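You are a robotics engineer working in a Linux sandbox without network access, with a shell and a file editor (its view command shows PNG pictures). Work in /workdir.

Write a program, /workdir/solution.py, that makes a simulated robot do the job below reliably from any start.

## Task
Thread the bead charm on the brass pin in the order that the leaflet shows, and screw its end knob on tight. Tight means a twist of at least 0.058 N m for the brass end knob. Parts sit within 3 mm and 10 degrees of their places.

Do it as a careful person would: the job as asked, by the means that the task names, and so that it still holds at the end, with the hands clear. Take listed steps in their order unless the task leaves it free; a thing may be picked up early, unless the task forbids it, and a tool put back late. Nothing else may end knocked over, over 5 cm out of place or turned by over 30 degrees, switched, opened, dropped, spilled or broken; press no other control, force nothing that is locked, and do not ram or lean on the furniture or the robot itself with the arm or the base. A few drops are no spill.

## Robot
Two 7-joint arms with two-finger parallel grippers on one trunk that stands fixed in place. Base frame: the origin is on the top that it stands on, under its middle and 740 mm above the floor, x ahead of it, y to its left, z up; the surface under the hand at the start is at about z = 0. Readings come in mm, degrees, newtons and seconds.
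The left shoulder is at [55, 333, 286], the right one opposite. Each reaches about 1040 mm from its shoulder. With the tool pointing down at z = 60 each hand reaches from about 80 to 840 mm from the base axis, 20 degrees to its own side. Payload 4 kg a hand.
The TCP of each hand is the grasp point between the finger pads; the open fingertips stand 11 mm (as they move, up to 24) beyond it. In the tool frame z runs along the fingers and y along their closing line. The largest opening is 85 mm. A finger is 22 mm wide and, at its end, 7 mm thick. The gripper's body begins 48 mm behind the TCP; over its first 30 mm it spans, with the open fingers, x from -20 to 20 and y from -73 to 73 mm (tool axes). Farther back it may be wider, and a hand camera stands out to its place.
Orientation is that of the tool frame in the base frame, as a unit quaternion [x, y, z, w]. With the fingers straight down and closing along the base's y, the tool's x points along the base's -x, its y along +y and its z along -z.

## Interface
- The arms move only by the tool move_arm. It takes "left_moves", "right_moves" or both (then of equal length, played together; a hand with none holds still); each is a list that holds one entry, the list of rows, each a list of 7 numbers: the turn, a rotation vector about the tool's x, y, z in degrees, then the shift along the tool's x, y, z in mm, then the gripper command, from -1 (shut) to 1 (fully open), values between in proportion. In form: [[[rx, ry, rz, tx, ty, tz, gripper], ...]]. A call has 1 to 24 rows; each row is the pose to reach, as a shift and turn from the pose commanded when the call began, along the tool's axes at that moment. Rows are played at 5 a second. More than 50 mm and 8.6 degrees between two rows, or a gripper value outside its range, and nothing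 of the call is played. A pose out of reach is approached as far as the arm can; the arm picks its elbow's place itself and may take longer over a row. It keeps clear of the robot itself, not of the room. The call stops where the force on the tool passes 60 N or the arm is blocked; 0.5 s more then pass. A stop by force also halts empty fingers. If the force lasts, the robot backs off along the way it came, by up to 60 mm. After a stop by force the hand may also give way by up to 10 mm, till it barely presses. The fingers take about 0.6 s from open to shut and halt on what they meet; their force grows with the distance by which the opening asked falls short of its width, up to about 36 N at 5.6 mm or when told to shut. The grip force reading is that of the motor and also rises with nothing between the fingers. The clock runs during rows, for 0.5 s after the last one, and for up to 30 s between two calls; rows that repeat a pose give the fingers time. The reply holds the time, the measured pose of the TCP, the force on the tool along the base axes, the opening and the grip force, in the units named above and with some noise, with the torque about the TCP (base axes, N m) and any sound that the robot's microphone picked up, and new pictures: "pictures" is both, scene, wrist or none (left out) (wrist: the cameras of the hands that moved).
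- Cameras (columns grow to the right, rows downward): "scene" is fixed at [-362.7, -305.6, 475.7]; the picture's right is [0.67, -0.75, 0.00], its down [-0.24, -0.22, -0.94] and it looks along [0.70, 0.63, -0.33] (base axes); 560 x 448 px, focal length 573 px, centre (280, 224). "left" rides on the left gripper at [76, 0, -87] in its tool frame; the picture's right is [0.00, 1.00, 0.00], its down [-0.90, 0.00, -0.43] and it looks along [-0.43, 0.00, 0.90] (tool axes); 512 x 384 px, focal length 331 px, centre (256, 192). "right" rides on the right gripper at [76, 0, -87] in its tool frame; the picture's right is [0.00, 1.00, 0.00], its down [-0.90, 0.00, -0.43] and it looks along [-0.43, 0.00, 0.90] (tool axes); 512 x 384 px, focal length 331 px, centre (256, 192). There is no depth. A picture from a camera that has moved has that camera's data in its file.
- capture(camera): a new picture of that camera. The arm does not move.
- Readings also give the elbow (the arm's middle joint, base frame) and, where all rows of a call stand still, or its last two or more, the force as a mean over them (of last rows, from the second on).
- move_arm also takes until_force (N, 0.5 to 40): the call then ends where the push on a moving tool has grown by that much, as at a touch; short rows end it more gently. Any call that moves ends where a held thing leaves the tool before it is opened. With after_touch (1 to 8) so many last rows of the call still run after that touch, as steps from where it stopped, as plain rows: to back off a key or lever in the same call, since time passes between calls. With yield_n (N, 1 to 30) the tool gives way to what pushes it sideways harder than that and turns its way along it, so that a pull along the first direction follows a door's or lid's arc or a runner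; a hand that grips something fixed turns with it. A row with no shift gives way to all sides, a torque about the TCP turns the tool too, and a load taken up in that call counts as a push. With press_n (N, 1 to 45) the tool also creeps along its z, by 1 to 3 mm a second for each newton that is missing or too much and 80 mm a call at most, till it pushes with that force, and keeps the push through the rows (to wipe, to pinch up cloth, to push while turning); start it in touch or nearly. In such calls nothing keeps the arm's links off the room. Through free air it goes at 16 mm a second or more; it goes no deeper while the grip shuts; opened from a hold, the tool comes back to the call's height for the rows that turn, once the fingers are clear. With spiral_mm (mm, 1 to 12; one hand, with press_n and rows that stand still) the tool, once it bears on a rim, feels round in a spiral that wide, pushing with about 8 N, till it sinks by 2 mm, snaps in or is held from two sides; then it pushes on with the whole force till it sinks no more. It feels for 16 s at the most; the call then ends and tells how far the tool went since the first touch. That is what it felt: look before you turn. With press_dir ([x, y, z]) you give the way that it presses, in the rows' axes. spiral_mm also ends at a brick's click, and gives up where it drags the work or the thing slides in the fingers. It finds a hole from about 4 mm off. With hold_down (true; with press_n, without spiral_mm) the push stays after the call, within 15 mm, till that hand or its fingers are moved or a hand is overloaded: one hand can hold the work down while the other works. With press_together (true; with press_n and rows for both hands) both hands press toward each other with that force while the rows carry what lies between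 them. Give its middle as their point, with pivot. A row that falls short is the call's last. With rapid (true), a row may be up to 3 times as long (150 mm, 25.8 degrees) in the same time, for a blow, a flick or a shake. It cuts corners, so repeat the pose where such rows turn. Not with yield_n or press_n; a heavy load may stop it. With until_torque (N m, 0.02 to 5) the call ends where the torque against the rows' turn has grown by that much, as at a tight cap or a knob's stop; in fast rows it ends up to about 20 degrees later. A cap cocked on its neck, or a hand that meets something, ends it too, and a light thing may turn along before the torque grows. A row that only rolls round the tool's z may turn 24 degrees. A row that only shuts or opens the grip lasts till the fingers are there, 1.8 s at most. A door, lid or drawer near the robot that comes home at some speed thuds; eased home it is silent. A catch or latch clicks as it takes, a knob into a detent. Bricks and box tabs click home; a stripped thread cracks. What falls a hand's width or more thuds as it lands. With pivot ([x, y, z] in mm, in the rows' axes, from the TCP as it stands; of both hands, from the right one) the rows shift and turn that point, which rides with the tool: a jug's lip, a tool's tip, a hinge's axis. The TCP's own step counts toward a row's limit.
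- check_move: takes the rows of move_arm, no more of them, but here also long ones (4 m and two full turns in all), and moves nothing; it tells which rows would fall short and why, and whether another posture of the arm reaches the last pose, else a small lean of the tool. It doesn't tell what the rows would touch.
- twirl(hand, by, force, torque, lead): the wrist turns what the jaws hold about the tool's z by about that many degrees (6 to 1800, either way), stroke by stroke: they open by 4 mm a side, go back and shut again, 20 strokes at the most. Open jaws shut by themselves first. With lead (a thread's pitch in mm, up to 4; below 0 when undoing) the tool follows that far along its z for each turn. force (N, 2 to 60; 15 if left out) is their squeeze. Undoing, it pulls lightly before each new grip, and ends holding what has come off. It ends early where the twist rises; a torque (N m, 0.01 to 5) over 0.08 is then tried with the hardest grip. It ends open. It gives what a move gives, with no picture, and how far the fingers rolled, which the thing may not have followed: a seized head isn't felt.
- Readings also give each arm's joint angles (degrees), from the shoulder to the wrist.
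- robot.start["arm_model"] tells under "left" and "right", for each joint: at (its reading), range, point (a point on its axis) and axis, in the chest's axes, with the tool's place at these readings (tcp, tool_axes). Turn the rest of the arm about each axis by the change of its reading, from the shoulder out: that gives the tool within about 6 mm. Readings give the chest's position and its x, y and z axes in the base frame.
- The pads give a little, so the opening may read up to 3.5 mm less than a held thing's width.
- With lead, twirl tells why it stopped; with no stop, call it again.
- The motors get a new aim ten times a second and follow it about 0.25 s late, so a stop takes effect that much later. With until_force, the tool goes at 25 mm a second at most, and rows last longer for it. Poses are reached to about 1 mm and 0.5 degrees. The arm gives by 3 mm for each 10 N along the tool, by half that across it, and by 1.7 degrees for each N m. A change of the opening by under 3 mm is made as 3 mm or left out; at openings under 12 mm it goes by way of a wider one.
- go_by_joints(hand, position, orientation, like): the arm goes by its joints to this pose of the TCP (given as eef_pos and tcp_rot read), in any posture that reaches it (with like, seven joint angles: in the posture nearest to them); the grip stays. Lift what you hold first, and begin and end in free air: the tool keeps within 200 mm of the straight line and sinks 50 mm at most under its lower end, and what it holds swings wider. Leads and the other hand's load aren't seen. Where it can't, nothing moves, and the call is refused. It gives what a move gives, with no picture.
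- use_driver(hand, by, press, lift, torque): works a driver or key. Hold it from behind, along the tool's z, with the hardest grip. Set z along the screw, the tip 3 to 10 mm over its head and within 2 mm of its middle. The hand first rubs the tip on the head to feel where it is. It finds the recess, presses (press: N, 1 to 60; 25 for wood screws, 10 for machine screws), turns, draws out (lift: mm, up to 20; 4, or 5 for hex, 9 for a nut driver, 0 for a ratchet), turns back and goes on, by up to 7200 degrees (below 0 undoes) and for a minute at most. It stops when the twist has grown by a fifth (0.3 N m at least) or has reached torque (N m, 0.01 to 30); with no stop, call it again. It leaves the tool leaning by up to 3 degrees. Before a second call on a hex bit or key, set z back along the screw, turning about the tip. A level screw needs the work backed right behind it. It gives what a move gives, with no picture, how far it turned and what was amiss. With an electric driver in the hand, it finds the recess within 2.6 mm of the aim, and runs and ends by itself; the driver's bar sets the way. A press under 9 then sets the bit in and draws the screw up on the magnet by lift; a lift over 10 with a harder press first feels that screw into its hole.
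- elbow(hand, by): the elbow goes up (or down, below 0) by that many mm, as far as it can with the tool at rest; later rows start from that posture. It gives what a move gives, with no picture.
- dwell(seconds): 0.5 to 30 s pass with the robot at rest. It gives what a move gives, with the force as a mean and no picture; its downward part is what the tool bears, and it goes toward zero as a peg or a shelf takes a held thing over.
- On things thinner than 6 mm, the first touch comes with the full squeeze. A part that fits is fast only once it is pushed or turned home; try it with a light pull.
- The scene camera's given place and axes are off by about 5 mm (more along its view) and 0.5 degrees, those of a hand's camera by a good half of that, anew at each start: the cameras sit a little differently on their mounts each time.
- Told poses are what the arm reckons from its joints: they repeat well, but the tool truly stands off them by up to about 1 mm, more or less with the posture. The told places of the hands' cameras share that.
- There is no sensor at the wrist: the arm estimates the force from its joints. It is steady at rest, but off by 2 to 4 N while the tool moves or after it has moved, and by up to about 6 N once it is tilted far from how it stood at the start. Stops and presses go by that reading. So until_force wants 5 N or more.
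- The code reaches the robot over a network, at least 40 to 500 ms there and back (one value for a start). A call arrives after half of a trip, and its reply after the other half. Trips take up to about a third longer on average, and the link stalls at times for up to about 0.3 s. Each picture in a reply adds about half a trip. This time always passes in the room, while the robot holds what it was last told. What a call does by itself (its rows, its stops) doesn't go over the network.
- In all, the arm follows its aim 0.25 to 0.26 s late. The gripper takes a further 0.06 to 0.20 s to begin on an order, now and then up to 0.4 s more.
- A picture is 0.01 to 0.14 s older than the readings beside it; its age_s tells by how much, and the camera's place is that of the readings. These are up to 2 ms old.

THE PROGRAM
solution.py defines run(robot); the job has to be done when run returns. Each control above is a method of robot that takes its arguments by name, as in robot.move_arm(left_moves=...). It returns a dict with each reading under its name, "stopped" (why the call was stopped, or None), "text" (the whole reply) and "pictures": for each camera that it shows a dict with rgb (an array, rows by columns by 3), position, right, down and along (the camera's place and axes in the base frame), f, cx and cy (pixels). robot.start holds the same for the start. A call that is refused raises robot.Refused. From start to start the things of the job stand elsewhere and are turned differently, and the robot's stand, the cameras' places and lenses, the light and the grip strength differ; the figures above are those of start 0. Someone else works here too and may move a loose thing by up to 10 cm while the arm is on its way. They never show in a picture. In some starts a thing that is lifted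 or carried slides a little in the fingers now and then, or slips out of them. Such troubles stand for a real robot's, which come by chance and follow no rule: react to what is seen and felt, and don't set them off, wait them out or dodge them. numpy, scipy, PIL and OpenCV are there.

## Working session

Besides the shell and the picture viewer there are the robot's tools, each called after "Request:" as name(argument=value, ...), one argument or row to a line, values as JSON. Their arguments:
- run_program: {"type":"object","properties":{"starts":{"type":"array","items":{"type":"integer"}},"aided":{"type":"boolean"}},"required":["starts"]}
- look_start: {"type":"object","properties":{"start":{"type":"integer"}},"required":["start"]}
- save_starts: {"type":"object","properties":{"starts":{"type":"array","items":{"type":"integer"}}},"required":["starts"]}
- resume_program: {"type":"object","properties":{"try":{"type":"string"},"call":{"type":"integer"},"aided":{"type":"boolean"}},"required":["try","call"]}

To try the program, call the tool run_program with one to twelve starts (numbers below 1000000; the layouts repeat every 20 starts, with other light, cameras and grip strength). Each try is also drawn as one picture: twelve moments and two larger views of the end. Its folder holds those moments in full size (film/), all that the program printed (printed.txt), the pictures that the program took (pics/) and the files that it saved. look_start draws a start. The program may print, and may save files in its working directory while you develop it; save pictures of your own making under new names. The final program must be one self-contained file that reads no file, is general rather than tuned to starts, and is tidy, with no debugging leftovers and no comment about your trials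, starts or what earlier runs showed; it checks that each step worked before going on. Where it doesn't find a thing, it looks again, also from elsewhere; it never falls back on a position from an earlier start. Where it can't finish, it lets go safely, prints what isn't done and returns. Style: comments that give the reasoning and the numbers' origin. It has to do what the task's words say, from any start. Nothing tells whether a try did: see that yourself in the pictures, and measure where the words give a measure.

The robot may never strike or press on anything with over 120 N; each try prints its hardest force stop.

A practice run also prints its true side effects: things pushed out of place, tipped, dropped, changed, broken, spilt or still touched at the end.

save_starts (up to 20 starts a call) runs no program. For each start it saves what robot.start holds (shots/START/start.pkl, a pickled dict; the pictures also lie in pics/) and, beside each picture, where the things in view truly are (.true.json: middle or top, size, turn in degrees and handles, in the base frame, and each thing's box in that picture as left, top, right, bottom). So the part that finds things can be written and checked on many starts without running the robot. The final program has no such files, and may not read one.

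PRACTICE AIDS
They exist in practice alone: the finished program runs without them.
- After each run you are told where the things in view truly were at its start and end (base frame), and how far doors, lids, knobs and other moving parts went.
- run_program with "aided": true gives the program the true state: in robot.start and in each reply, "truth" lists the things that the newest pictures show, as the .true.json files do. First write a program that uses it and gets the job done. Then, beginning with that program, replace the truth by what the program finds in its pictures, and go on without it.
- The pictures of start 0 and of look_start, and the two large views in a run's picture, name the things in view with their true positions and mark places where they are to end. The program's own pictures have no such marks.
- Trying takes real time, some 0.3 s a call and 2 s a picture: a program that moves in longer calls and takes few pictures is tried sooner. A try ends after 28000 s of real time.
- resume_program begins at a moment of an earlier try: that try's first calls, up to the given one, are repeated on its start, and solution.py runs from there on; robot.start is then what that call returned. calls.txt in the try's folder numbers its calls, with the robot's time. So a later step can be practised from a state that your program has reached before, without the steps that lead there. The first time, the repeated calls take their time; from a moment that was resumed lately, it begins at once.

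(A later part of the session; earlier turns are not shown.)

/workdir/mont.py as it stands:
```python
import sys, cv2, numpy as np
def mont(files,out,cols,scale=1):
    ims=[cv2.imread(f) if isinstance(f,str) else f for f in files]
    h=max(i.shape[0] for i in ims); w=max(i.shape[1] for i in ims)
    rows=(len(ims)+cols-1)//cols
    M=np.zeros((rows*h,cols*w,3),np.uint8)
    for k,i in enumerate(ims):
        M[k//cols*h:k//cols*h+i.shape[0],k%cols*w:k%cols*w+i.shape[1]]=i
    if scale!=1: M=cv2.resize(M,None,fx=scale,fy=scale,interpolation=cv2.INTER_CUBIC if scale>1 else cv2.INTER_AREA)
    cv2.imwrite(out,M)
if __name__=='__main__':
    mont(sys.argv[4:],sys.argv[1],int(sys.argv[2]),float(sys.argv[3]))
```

View /workdir/v/a.png

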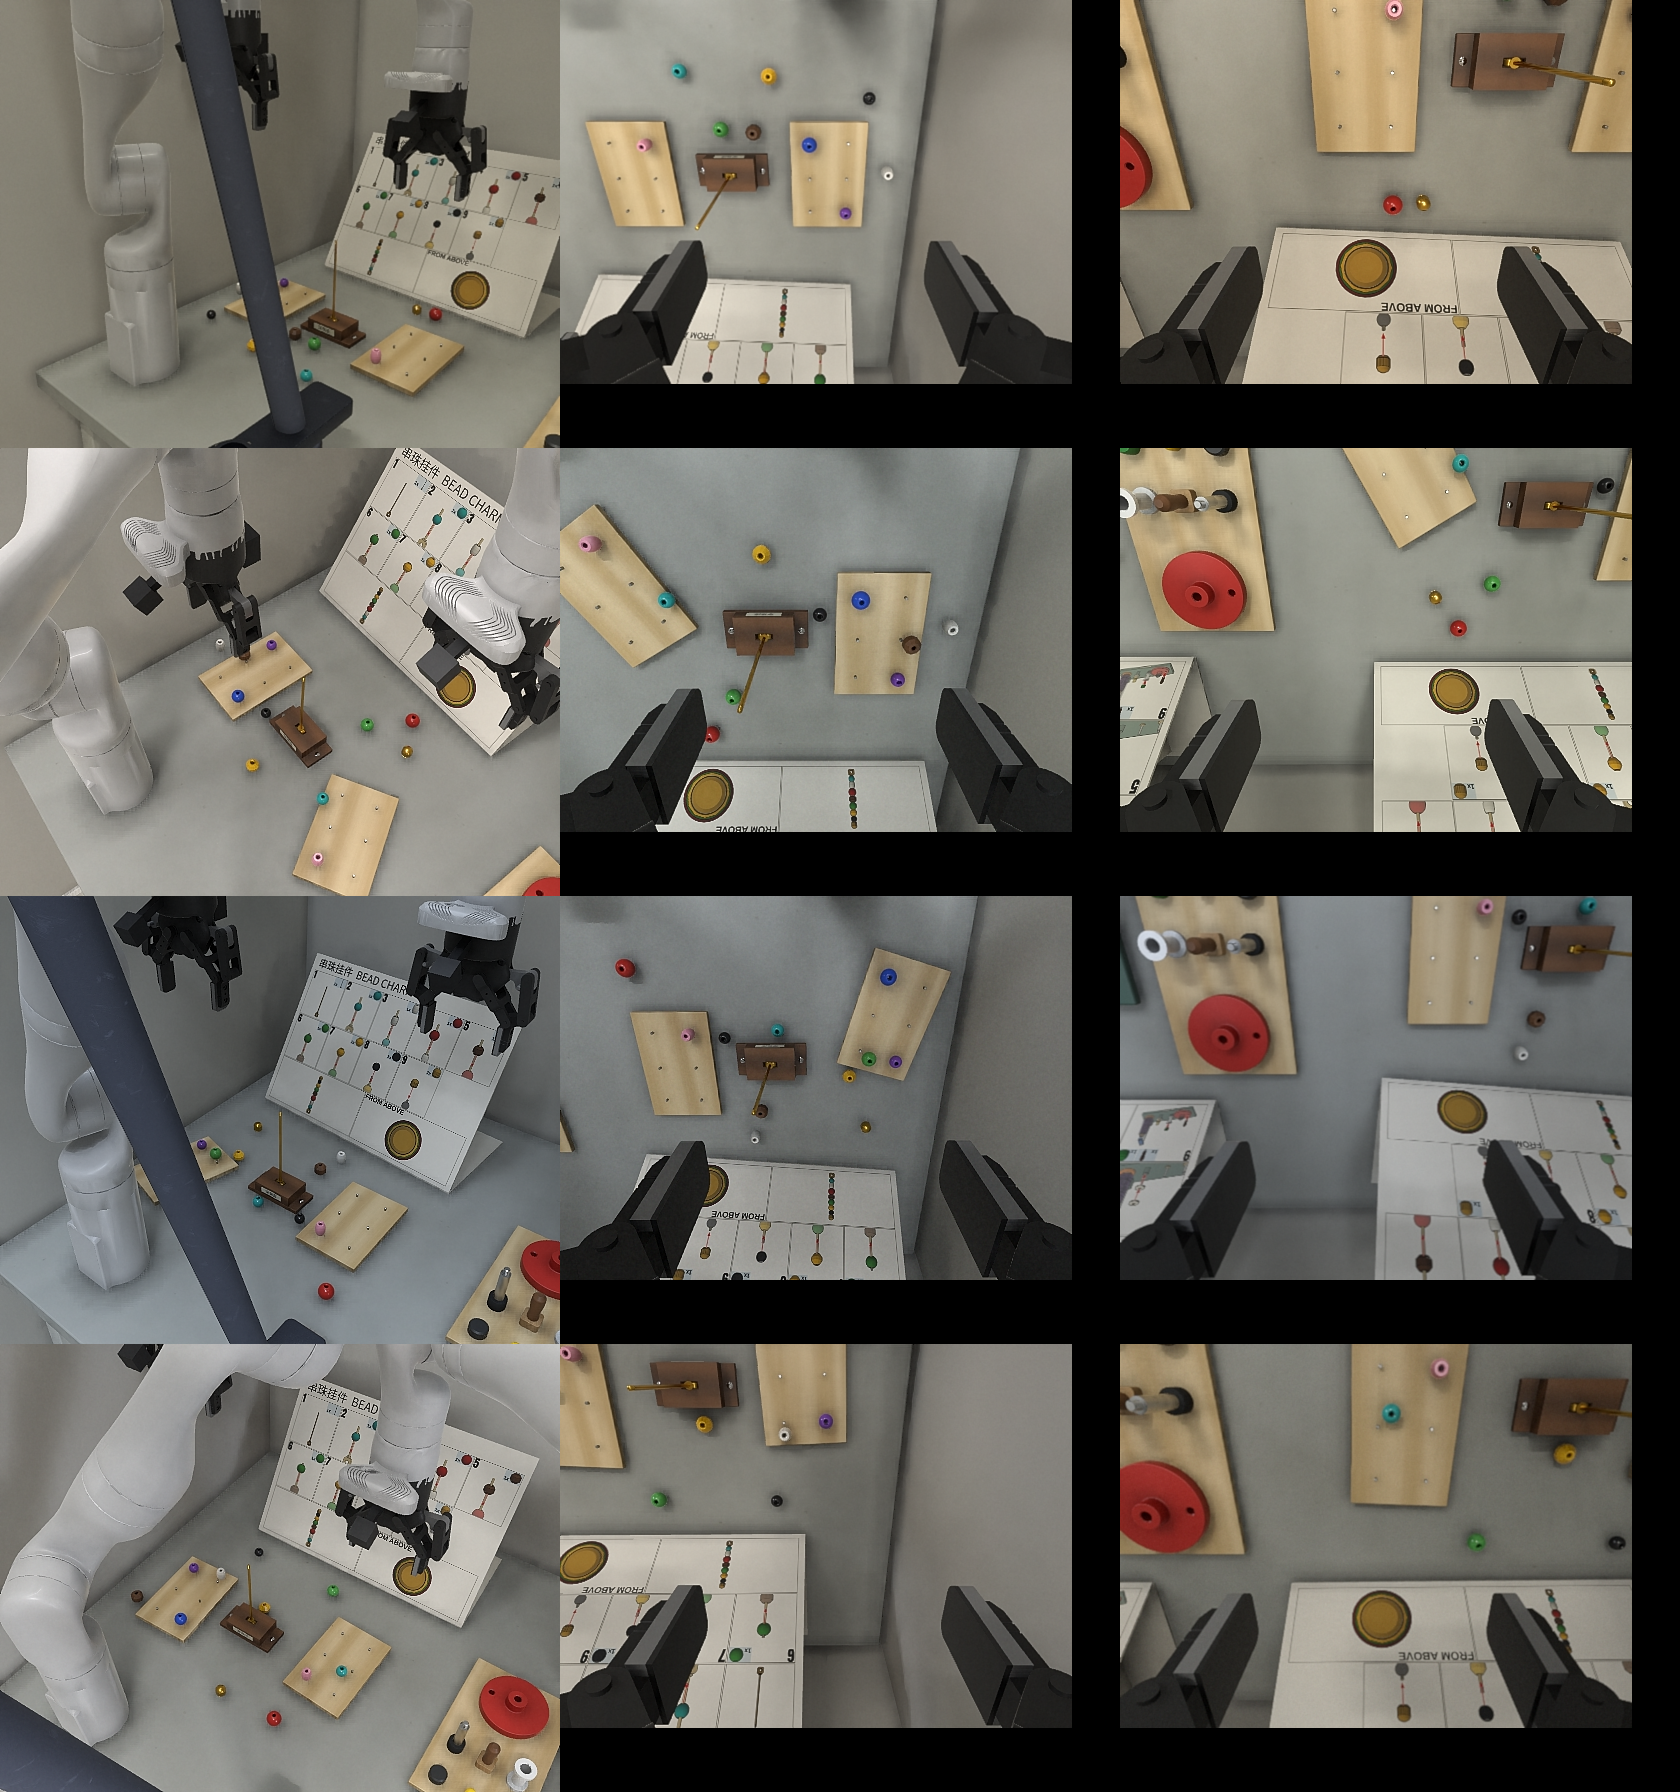

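View /workdir/v/b.png

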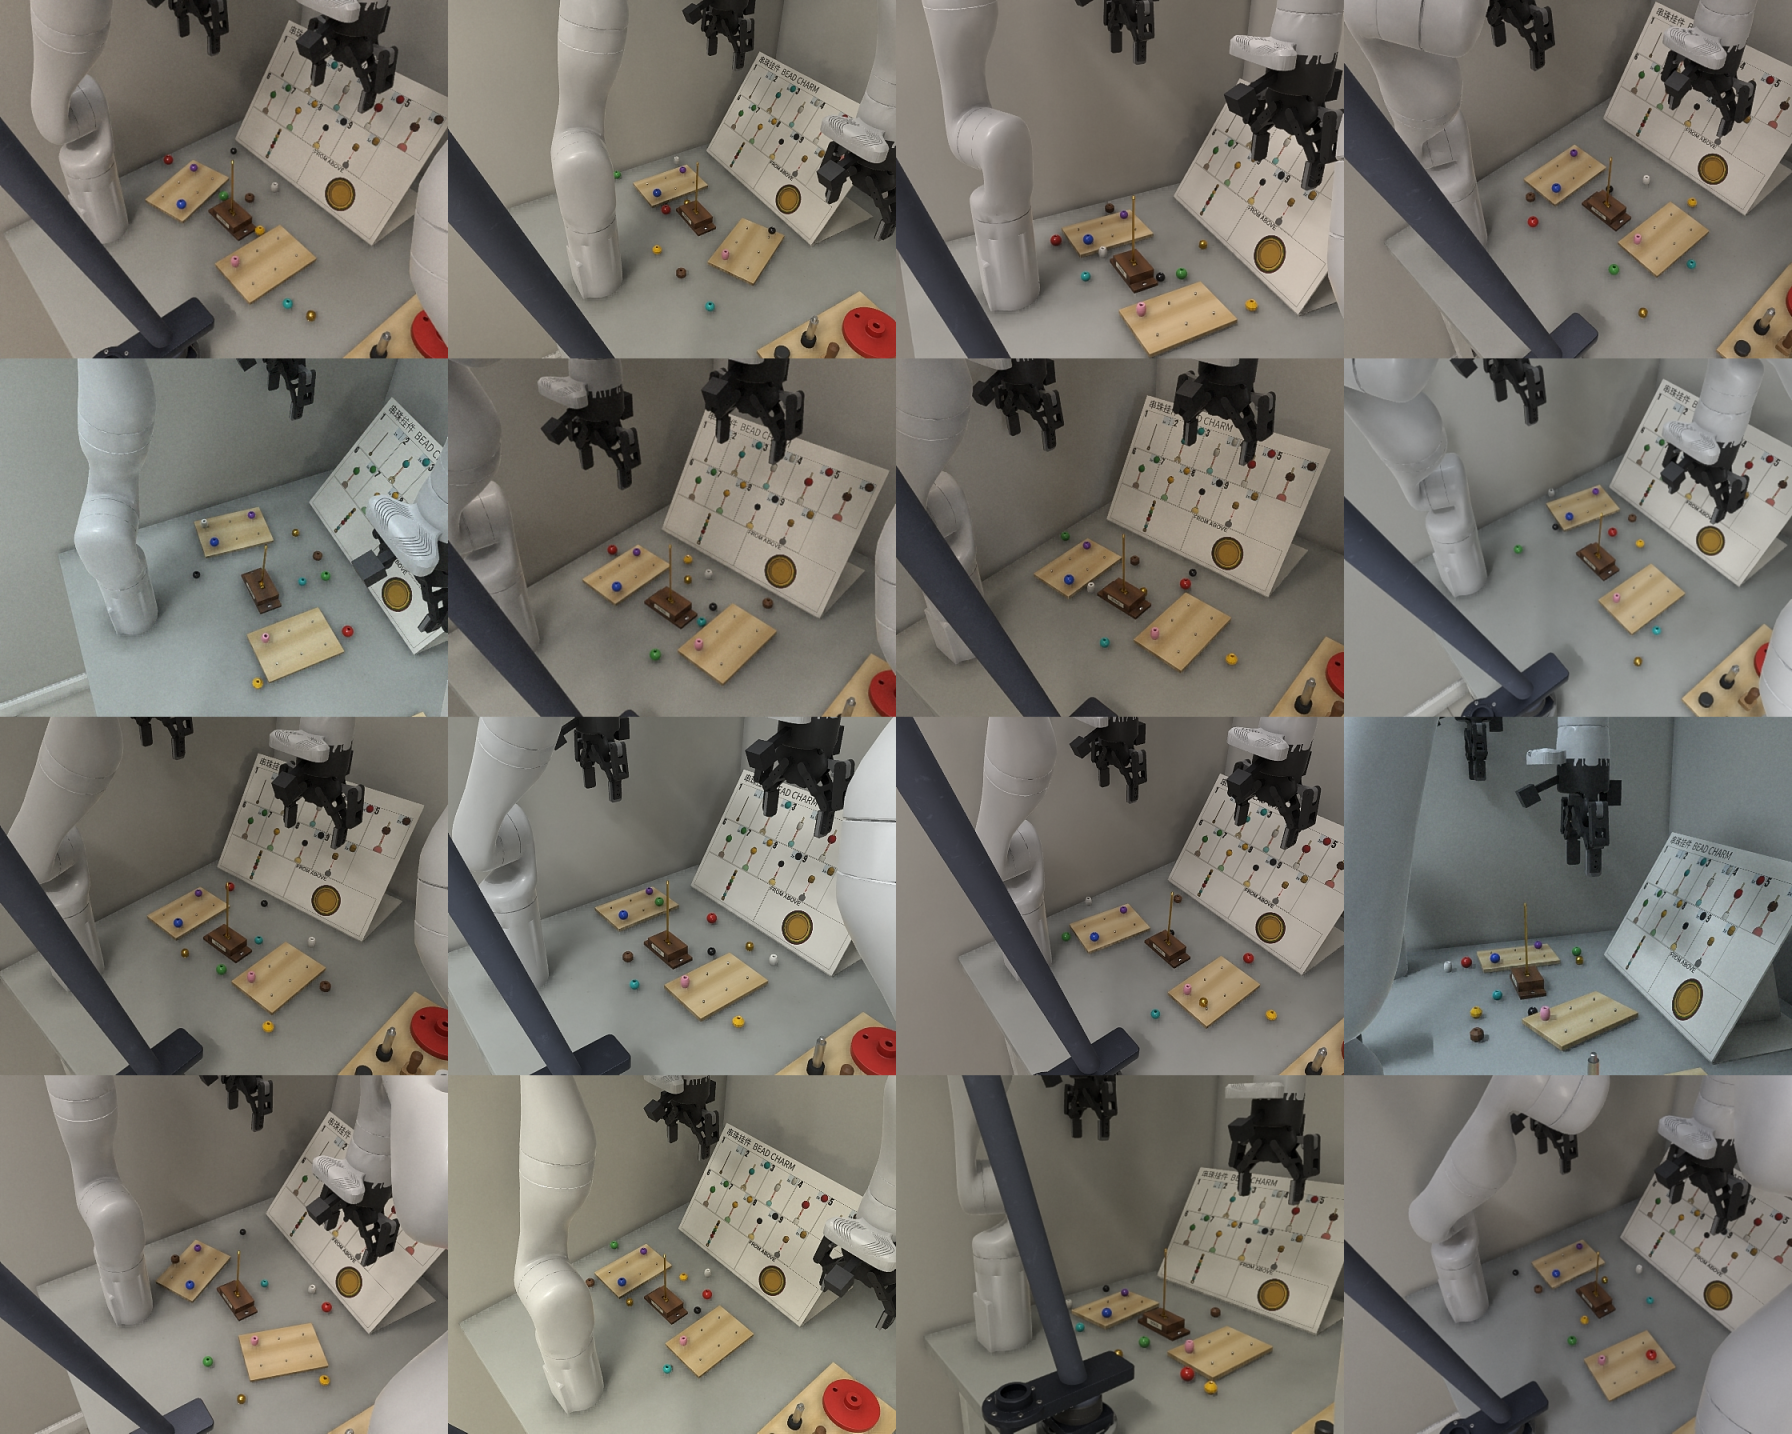

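```bash
cd /workdir; cat > explib.py <<'E'
import numpy as np, cv2
from scipy.spatial.transform import Rotation as Rot
DOWN=np.array([[-1.,0,0],[0,1,0],[0,0,-1]])
def down(yaw=0,tilt=0):
    # tilt>0: fingers lean away from camera side
    return Rot.from_euler('z',yaw,degrees=True).as_matrix()@Rot.from_euler('y',-tilt,degrees=True).as_matrix()@DOWN
class Arm:
    def __init__(s,robot,name):
        s.r=robot;s.n=name;s.g=1.0;s.sync(robot.start)
    def sync(s,rep):
        s.rep=rep
        s.p=np.array(rep[s.n+'_eef_pos'],float);s.R=Rot.from_quat(rep[s.n+'_tcp_rot']).as_matrix()
    def rows(s,p,R,g,step=40,ang=8):
        d=s.R.T@(np.array(p,float)-s.p);w=Rot.from_matrix(s.R.T@R).as_rotvec(degrees=True)
        n=max(1,int(np.ceil(max(np.linalg.norm(d)/step,np.linalg.norm(w)/ang))))
        return [[*(w*k/n).tolist(),*(d*k/n).tolist(),g] for k in range(1,n+1)]
    def go(s,p,R=None,g=None,step=40,hold=0,pics=None,**kw):
        R=s.R if R is None else R
        if g is not None:s.g=g
        while True:
            rows=s.rows(p,R,s.g,step)
            last=len(rows)+hold<=24
            rows=rows+[rows[-1]]*hold if last else rows[:20]
            k=dict(kw)
            if last and pics:k['pictures']=pics
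            rep=s.r.move_arm(**{s.n+'_moves':[rows]},**k)
            e=np.array(rows[-1]);s.p=s.p+s.R@e[3:6];s.R=s.R@Rot.from_rotvec(e[:3],degrees=True).as_matrix();s.rep=rep
            if rep['stopped'] or any(x in kw for x in('press_n','yield_n')):
                s.sync(rep);break
            if last:break
        print(s.n,'t',rep['clock'],'cmd',np.round(s.p,1),'at',rep[s.n+'_eef_pos'],rep[s.n+'_tcp_rot'],'F',rep[s.n+'_wrist_force'],'T',rep[s.n+'_torque'],'w',rep[s.n+'_width'],rep[s.n+'_finger_force'],'J',rep[s.n+'_joint angles'],'stop',rep['stopped'])
        return rep
def gw(w): return w/85*2-1
E
cat explib.py > solution.py; cat >> solution.py <<'E'
def run(robot):
    L=Arm(robot,'left');Rr=Arm(robot,'right')
    print([t['name'] for t in robot.start['truth']])
    Rr.go([330,-200,330],down(0))
    r=L.go([380,150,330],down(0,28),pics='wrist'); print(r['text']); print(r.keys())
    L.go([480,150,230],down(0,28),pics='wrist')
    L.go([320,183,260],down(0),pics='wrist')
    L.go([320,183,200],down(0),pics='wrist')
    L.go([320,183,200],down(90),pics='wrist')
    L.go([320,183,200],down(-90),pics='wrist')
    L.go([320,183,260],down(0))
    L.go([450,100,260],down(0))
    L.go([450,100,50],down(0),pics='wrist')
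    L.go([450,100,260],down(0))
    L.go([230,200,260],down(0))
    for p in ([193,242,30],[220,369,30],[158,27,30],[237,-71,30],[170,330,30],[150,400,30]):
        d=L.R.T@(np.array(p)-L.p)
        r=robot.check_move(left_moves=[[[0,0,0,d[0],d[1],0,1],[0,0,0,*d,1]]]);print(p,r)
    Rr.go([320,60,200],down(90,50),pics='both')
    Rr.go([320,130,120],down(90,50),pics='both')
E
```

```text
(no output)
```

Request:
run_program(
  starts=[0],
  aided=true,
)

```text
start 0: the program ran to its end; ended at 41 s after 20 calls; force stops 0; side effects: none; picture: runs/002_start0/film.png
truly, at the start (base frame, mm): large turquoise bead middle [187.0, 131.0, 8.0], turned 49.0 degrees; large china bead middle [322.0, 401.0, 10.0], turned 69.0 degrees; large agate bead middle [473.0, 78.0, 11.0], turned 89.0 degrees; large walnut bead middle [264.0, 217.0, 9.0], turned 175.0 degrees; large jade bead middle [260.0, 174.0, 10.0], turned 163.0 degrees; large amber bead middle [193.0, 242.0, 9.0], turned -79.0 degrees; large obsidian bead middle [220.0, 369.0, 7.0], turned -82.0 degrees; brass end knob middle [472.0, 113.0, 8.0], turned 148.0 degrees; brass bead pin middle [320.0, 183.0, 86.0], turned -90.0 degrees; large quartz bead middle [278.0, 74.0, 21.0], turned -90.0 degrees; bead board middle [330.0, 48.0, 8.0], turned -90.0 degrees; leaflet middle [613.0, 144.0, 133.0], turned -93.0 degrees; large glass bead middle [278.0, 292.0, 21.0], turned -90.0 degrees; bobbin spindle middle [315.0, -186.0, 47.0], turned -90.0 degrees; bead board middle [330.0, 318.0, 8.0], turned -90.0 degrees; axle thumb nut middle [258.0, -184.0, 19.0], turned -90.0 degrees
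truly, at the end (base frame, mm): large turquoise bead middle [187.0, 131.0, 8.0], turned 49.0 degrees; large china bead middle [322.0, 401.0, 10.0], turned 69.0 degrees; large agate bead middle [473.0, 78.0, 11.0], turned 89.0 degrees; large walnut bead middle [264.0, 217.0, 9.0], turned 175.0 degrees; large jade bead middle [260.0, 174.0, 10.0], turned 163.0 degrees; large amber bead middle [193.0, 242.0, 9.0], turned -79.0 degrees; large obsidian bead middle [220.0, 369.0, 7.0], turned -82.0 degrees; brass end knob middle [472.0, 113.0, 8.0], turned 148.0 degrees; brass bead pin middle [320.0, 183.0, 86.0], turned -90.0 degrees; large quartz bead middle [278.0, 74.0, 21.0], turned -90.0 degrees; bead board middle [330.0, 48.0, 8.0], turned -90.0 degrees; large glass bead middle [278.0, 292.0, 21.0], turned -90.0 degrees; bead board middle [330.0, 318.0, 8.0], turned -90.0 degrees; large amethyst bead middle [382.0, 344.0, 19.0], turned -90.0 degrees; leaflet middle [613.0, 144.0, 133.0], turned -93.0 degrees; axle thumb nut middle [258.0, -184.0, 19.0], turned -90.0 degrees
.0, 10.0], 'size': [16.0, 16.0, 20.0], 'yaw': 69.0, 'tilt': 0, 'foot_top_z': [0.0, 20.0]}, {'name': 'large agate bead', 'centre': [473.0, 78.0, 11.0], 'size': [23.0, 23.0, 21.0], 'yaw': 89.0, 'tilt': 0, 'foot_top_z': [0.0, 22.0]}, {'name': 'large walnut bead', 'centre': [264.0, 217.0, 9.0], 'size': [21.0, 21.0, 18.0], 'yaw': 175.0, 'tilt': 0, 'foot_top_z': [0.0, 18.0]}, {'name': 'large jade bead', 'centre': [260.0, 174.0, 10.0], 'size': [21.0, 21.0, 19.0], 'yaw': 163.0, 'tilt': 0, 'foot_top_z': [0.0, 19.0]}, {'name': 'large amber bead', 'centre': [193.0, 242.0, 9.0], 'size': [20.0, 20.0, 18.0], 'yaw': -79.0, 'tilt': 0, 'foot_top_z': [0.0, 18.0]}, {'name': 'large obsidian bead', 'centre': [220.0,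 369.0, 7.0], 'size': [17.0, 17.0, 15.0], 'yaw': -82.0, 'tilt': 0, 'foot_top_z': [0.0, 15.0]}, {'name': 'brass end knob', 'centre': [472.0, 113.0, 8.0], 'size': [16.0, 16.0, 17.0], 'yaw': 148.0, 'tilt': 0, 'foot_top_z': [0.0, 17.0]}, {'name': 'brass bead pin', 'centre': [320.0, 183.0, 86.0], 'size': [18.0, 9.0, 155.0], 'yaw': -90.0, 'tilt': 0, 'foot_top_z': [8.0, 163.0]}, {'name': 'bead board', 'centre': [330.0, 318.0, 8.0], 'size': [104.0, 160.0, 16.0], 'yaw': -90.0, 'tilt': 0, 'foot_top_z': [0.0, 16.0]}, {'name': 'large amethyst bead', 'centre': [382.0, 344.0, 19.0], 'size': [18.0, 18.0, 16.0], 'yaw': -90.0, 'tilt': 0, 'foot_top_z': [11.0, 27.0]}, {'name': 'bobbin spindle', 'centre': [315.0, -186.0, 47.0], 'size': [24.0, 24.0, 72.0], 'yaw': -90.0, 'tilt': 0, 'foot_top_z': [11.0, 83.0]}, {'name': 'large quartz bead', 'centre': [278.0, 74.0, 21.0], 'size': [16.0, 16.0, 20.0], 'yaw': -90.0, 'tilt': 0, 'foot_top_z': [11.0, 31.0]}, {'name': 'axle thumb nut', 'centre': [258.0, -184.0, 19.0], 'size': [25.0, 25.0, 16.0], 'yaw': -90.0, 'tilt': 0, 'foot_top_z': [11.0, 27.0]}, {'name': 'drive wheel', 'centre': [421.0, -232.0, 26.0], 'size': [100.0, 100.0, 30.0], 'yaw': -90.0, 'tilt': 0, 'foot_top_z': [11.0, 41.0]}, {'name': 'spooler parts board', 'centre': [355.0, -232.0, 12.0], 'size': [156.0, 250.0, 24.0], 'yaw': -90.0, 'tilt': 0, 'foot_top_z': [0.0, 24.0]}], 'pictures': {}}
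right t 38.8 cmd [320.  60. 200.] at [320.2, 59.5, 200.1] [0.642, -0.64, -0.299, -0.297] F [-0.5, 0.2, -2.1] T [0.45, -0.37, -0.12] w 85.3 0.1 J [158.5, -42.7, 108.1, 131.9, 61.3, -0.3, 176.4] stop None
right t 40.5 cmd [320. 130. 120.] at [321.4, 89.9, 165.8] [0.642, -0.64, -0.3, -0.298] F [-0.7, -1.6, 0.7] T [0.33, -0.46, -0.08] w 85.3 0.1 J [174.8, -39.3, 128.7, 130.5, 60.7, -13.5, 176.4] stop None
```

```bash
cd /workdir; ls runs/002_start0 runs/002_start0/pics; cut -c1-420 runs/002_start0/printed.txt; cat runs/002_start0/calls.txt | cut -c1-200
```

```text
runs/002_start0:
calls.txt
film
film.png
pics
printed.txt
solution.py

runs/002_start0/pics:
000_left.json
000_left.png
000_right.json
000_right.png
000_scene.json
000_scene.png
002_left.json
002_left.png
004_left.json
004_left.png
005_left.json
005_left.png
006_left.json
006_left.png
008_left.json
008_left.png
009_left.json
009_left.png
014_left.json
014_left.png
024_right.json
024_right.png
024_scene.json
024_scene.png
025_right.json
025_right.png
025_scene.json
025_scene.png
['large turquoise bead', 'large china bead', 'large agate bead', 'large walnut bead', 'large jade bead', 'large amber bead', 'large obsidian bead', 'brass end knob', 'brass bead pin', 'large quartz bead', 'bead board', 'leaflet', 'large glass bead', 'bobbin spindle', 'bead board', 'axle thumb nut']
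right t 2.9 cmd [ 330. -200.  330.] at [331.1, -199.3, 330.1] [0.001, 1.0, 0.001, 0.0] F [0.8, -0.8, -0.5] T [0.2, 0.22, -0.14] w 85.3 0.1 J [30.2, -1.0, 4.7, 103.3, 0.1, 77.6, 154.4] stop None
left t 5.1 cmd [380. 150. 330.] at [379.9, 150.1, 329.6] [-0.001, 0.971, 0.003, 0.24] F [-1.2, -0.8, -0.1] T [0.03, -0.02, 0.09] w 85.3 0.1 J [-65.6, -43.2, -56.1, 113.6, -42.5, 66.5, -162.6] stop None
clock: 5.1
left_eef_pos: [379.9, 150.1, 329.6]
left_tcp_rot: [-0.001, 0.971, 0.003, 0.24]
left_wrist_force: [-1.2, -0.8, -0.1]
left_torque: [0.03, -0.02, 0.09]
left_width: 85.3
left_finger_force: 0.1
left_joint angles: [-65.6, -43.2, -56.1, 113.6, -42.5, 66.5, -162.6]
left_elbow: [-68.1, 67.0, 589.1]
right_eef_pos: [331.1, -199.4, 330.1]
right_tcp_rot: [0.001, 1.0, 0.001, 0.001]
right_wrist_force: [0.8, -0.8, -0.7]
right_torque: [0.21, 0.21, -0.14]
right_width: 85.3
right_finger_force: 0.1
right_joint angles: [30.2, -1.1, 4.7, 103.4, 0.1, 77.6, 154.4]
right_elbow: [56.0, -337.9, 706.9]
left joints allow a turn about the tool's z of: [360.0, 0.0]
chest position: [-0.0, -0.1, 285.8]
chest axes: [[1.0, 0.0, 0.0], [0.0, 1.0, 0.0], [0.0, 0.0, 1.0]]
dict_keys(['stopped', 'text', 'clock', 'left_eef_pos', 'left_tcp_rot', 'left_wrist_force', 'left_torque', 'left_width', 'left_finger_force', 'left_joint angles', 'left_elbow', 'right_eef_pos', 'right_tcp_rot', 'right_wrist_force', 'right_torque', 'right_width', 'right_finger_force', 'right_joint angles', 'right_elbow', "left joints allow a turn about the tool's z of", 'chest position', 'chest axes', 'truth', 'picture
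left t 6.9 cmd [480. 150. 230.] at [480.0, 150.6, 229.5] [0.0, 0.971, 0.001, 0.241] F [-2.5, 1.7, 1.0] T [-0.22, -0.15, -0.07] w 85.3 0.1 J [-91.2, -45.7, -82.3, 115.6, -60.8, 52.7, -148.8] stop None
left t 9.0 cmd [320. 183. 260.] at [319.6, 183.2, 260.7] [-0.001, 1.0, -0.001, 0.003] F [-1.4, -0.5, 2.0] T [0.1, -0.18, -0.02] w 85.3 0.0 J [-85.2, -37.8, -72.3, 112.4, -36.2, 82.3, -157.5] stop None
left t 10.5 cmd [320. 183. 200.] at [319.5, 183.7, 199.9] [-0.001, 1.0, 0.001, -0.001] F [-1.0, 0.3, 1.8] T [-0.03, -0.16, 0.05] w 85.3 0.2 J [-90.2, -41.1, -79.7, 119.6, -42.1, 74.3, -152.6] stop None
left t 13.4 cmd [320. 183. 200.] at [320.4, 184.6, 199.8] [-0.486, 0.874, -0.002, 0.002] F [-2.1, 0.7, 0.6] T [-0.11, -0.23, -0.1] w 85.3 0.2 J [-108.8, -78.0, -47.8, 120.3, -55.1, 117.4, -175.6] stop None
left t 19.0 cmd [320. 183. 200.] at [319.2, 184.5, 199.7] [0.876, 0.483, 0.002, 0.003] F [-2.1, 0.3, 0.8] T [0.03, -0.28, -0.17] w 85.3 0.1 J [-88.7, -33.0, -86.1, 120.2, -36.4, 66.7, -38.5] stop None
left t 22.5 cmd [320. 183. 260.] at [319.8, 184.4, 259.2] [0.276, 0.961, 0.0, 0.002] F [0.7, -0.3, -0.7] T [0.06, 0.12, -0.1] w 85.3 0.1 J [-93.6, -52.7, -61.4, 112.7, -44.8, 96.7, -109.1] stop None
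left t 24.2 cmd [450. 100. 260.] at [385.7, 45.0, 259.6] [0.276, 0.961, 0.004, -0.001] F [-2.3, 1.6, 1.7] T [-0.23, -0.36, -0.1] w 85.3 0.1 J [-95.4, -56.1, -76.9, 90.1, -55.0, 100.7, -135.0] stop None
left t 26.4 cmd [450. 100.  50.] at [386.4, 45.7, 49.4] [0.277, 0.961, 0.001, 0.001] F [-2.2, 0.5, 1.4] T [-0.11, -0.29, -0.01] w 85.3 0.0 J [-96.9, -73.1, -92.0, 106.9, -74.3, 83.1, -125.2] stop None
left t 28.8 cmd [450. 100. 260.] at [385.1, 45.5, 260.2] [0.276, 0.961, 0.001, 0.002] F [-2.0, -0.1, 1.7] T [0.1, -0.25, -0.12] w 85.3 0.1 J [-95.0, -55.4, -77.3, 90.5, -54.6, 99.8, -135.2] stop None
left t 31.1 cmd [230. 200. 260.] at [251.6, 246.3, 258.6] [0.277, 0.961, -0.002, 0.004] F [-0.9, 1.4, 0.1] T [-0.12, -0.19, -0.01] w 85.3 0.1 J [-81.3, -42.4, -51.5, 124.2, -32.4, 86.0, -106.9] stop None
[193, 242, 30] {'stopped': None, 'text': 'left hand would fall short: row 2 (row 2: joint 4 at its end (1 is at the shoulder); short by 90.0 mm and 0.0 degrees; no clear posture reaches the last pose from here; it does with the tool turned by [-13.0, 8.0, 0.0] degrees about the base axes)', 'left hand would fall short': 'row 2 (row 2: joint 4 at its end (1 is at the shoulder); short by 90.0 mm and 0.0 degrees; no cle
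[220, 369, 30] {'stopped': None, 'text': 'every row is in reach', 'every row is in reach': '', 'truth': [{'name': 'large turquoise bead', 'centre': [187.0, 131.0, 8.0], 'size': [18.0, 18.0, 16.0], 'yaw': 49.0, 'tilt': 0, 'foot_top_z': [0.0, 16.0]}, {'name': 'large china bead', 'centre': [322.0, 401.0, 10.0], 'size': [16.0, 16.0, 20.0], 'yaw': 69.0, 'tilt': 0, 'foot_top_z': [0.0, 20.0]}, {'name': 'large agate bead', '
[158, 27, 30] {'stopped': None, 'text': 'left hand would fall short: row 2 (row 2: joint 4 at its end (1 is at the shoulder); short by 79.0 mm and 0.0 degrees; no clear posture reaches the last pose from here; it does with the tool turned by [8.0, 13.0, 0.0] degrees about the base axes)', 'left hand would fall short': 'row 2 (row 2: joint 4 at its end (1 is at the shoulder); short by 79.0 mm and 0.0 degrees; no clear
[237, -71, 30] {'stopped': None, 'text': "left hand would fall short: row 2 (row 2: the arm would meet the robot's body; short by 69.0 mm and 0.0 degrees; another posture of the arm reaches the last pose)", 'left hand would fall short': "row 2 (row 2: the arm would meet the robot's body; short by 69.0 mm and 0.0 degrees; another posture of the arm reaches the last pose)", 'truth': [{'name': 'large turquoise bead', 'c
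[170, 330, 30] {'stopped': None, 'text': 'left hand would fall short: row 2 (row 2: joint 4 at its end (1 is at the shoulder); short by 24.0 mm and 0.0 degrees; no clear posture reaches the last pose from here; it does with the tool turned by [-13.0, 8.0, 0.0] degrees about the base axes)', 'left hand would fall short': 'row 2 (row 2: joint 4 at its end (1 is at the shoulder); short by 24.0 mm and 0.0 degrees; no cle
[150, 400, 30] {'stopped': None, 'text': 'every row is in reach', 'every row is in reach': '', 'truth': [{'name': 'large turquoise bead', 'centre': [187.0, 131.0, 8.0], 'size': [18.0, 18.0, 16.0], 'yaw': 49.0, 'tilt': 0, 'foot_top_z': [0.0, 16.0]}, {'name': 'large china bead', 'centre': [322.0, 401.0, 10.0], 'size': [16.0, 16.0, 20.0], 'yaw': 69.0, 'tilt': 0, 'foot_top_z': [0.0, 20.0]}, {'name': 'large agate bead', '
right t 38.8 cmd [320.  60. 200.] at [320.2, 59.5, 200.1] [0.642, -0.64, -0.299, -0.297] F [-0.5, 0.2, -2.1] T [0.45, -0.37, -0.12] w 85.3 0.1 J [158.5, -42.7, 108.1, 131.9, 61.3, -0.3, 176.4] stop None
right t 40.5 cmd [320. 130. 120.] at [321.4, 89.9, 165.8] [0.642, -0.64, -0.3, -0.298] F [-0.7, -1.6, 0.7] T [0.33, -0.46, -0.08] w 85.3 0.1 J [174.8, -39.3, 128.7, 130.5, 60.7, -13.5, 176.4] stop None
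1 2.9 s move_arm
2 5.1 s move_arm
3 6.9 s move_arm
4 9.0 s move_arm
5 10.5 s move_arm
6 13.4 s move_arm
7 19.0 s move_arm
8 22.5 s move_arm
9 24.2 s move_arm
10 26.4 s move_arm
11 28.8 s move_arm
12 31.1 s move_arm
13 31.5 s check_move
14 32.0 s check_move
15 32.4 s check_move
16 32.8 s check_move
17 33.1 s check_move
18 33.5 s check_move
19 38.8 s move_arm
20 40.5 s move_arm
```

```bash
cd /workdir; P=runs/002_start0/pics; python3 mont.py v/a.png 2 1.6 $P/002_left.png $P/004_left.png $P/006_left.png $P/014_left.png $P/025_right.png $P/025_scene.png; cut -c1-100 runs/002_start0/printed.txt | head -1 >/dev/null; grep -o "^\[[0-9, -]*\] {'stopped': None, 'text': [^}]*degrees" runs/002_start0/printed.txt | cut -c1-260
```

```text
[193, 242, 30] {'stopped': None, 'text': 'left hand would fall short: row 2 (row 2: joint 4 at its end (1 is at the shoulder); short by 90.0 mm and 0.0 degrees; no clear posture reaches the last pose from here; it does with the tool turned by [-13.0, 8.0, 0.0]
[158, 27, 30] {'stopped': None, 'text': 'left hand would fall short: row 2 (row 2: joint 4 at its end (1 is at the shoulder); short by 79.0 mm and 0.0 degrees; no clear posture reaches the last pose from here; it does with the tool turned by [8.0, 13.0, 0.0] d
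[237, -71, 30] {'stopped': None, 'text': "left hand would fall short: row 2 (row 2: the arm would meet the robot's body; short by 69.0 mm and 0.0 degrees; another posture of the arm reaches the last pose)", 'left hand would fall short': "row 2 (row 2: the arm 
[170, 330, 30] {'stopped': None, 'text': 'left hand would fall short: row 2 (row 2: joint 4 at its end (1 is at the shoulder); short by 24.0 mm and 0.0 degrees; no clear posture reaches the last pose from here; it does with the tool turned by [-13.0, 8.0, 0.0]
```

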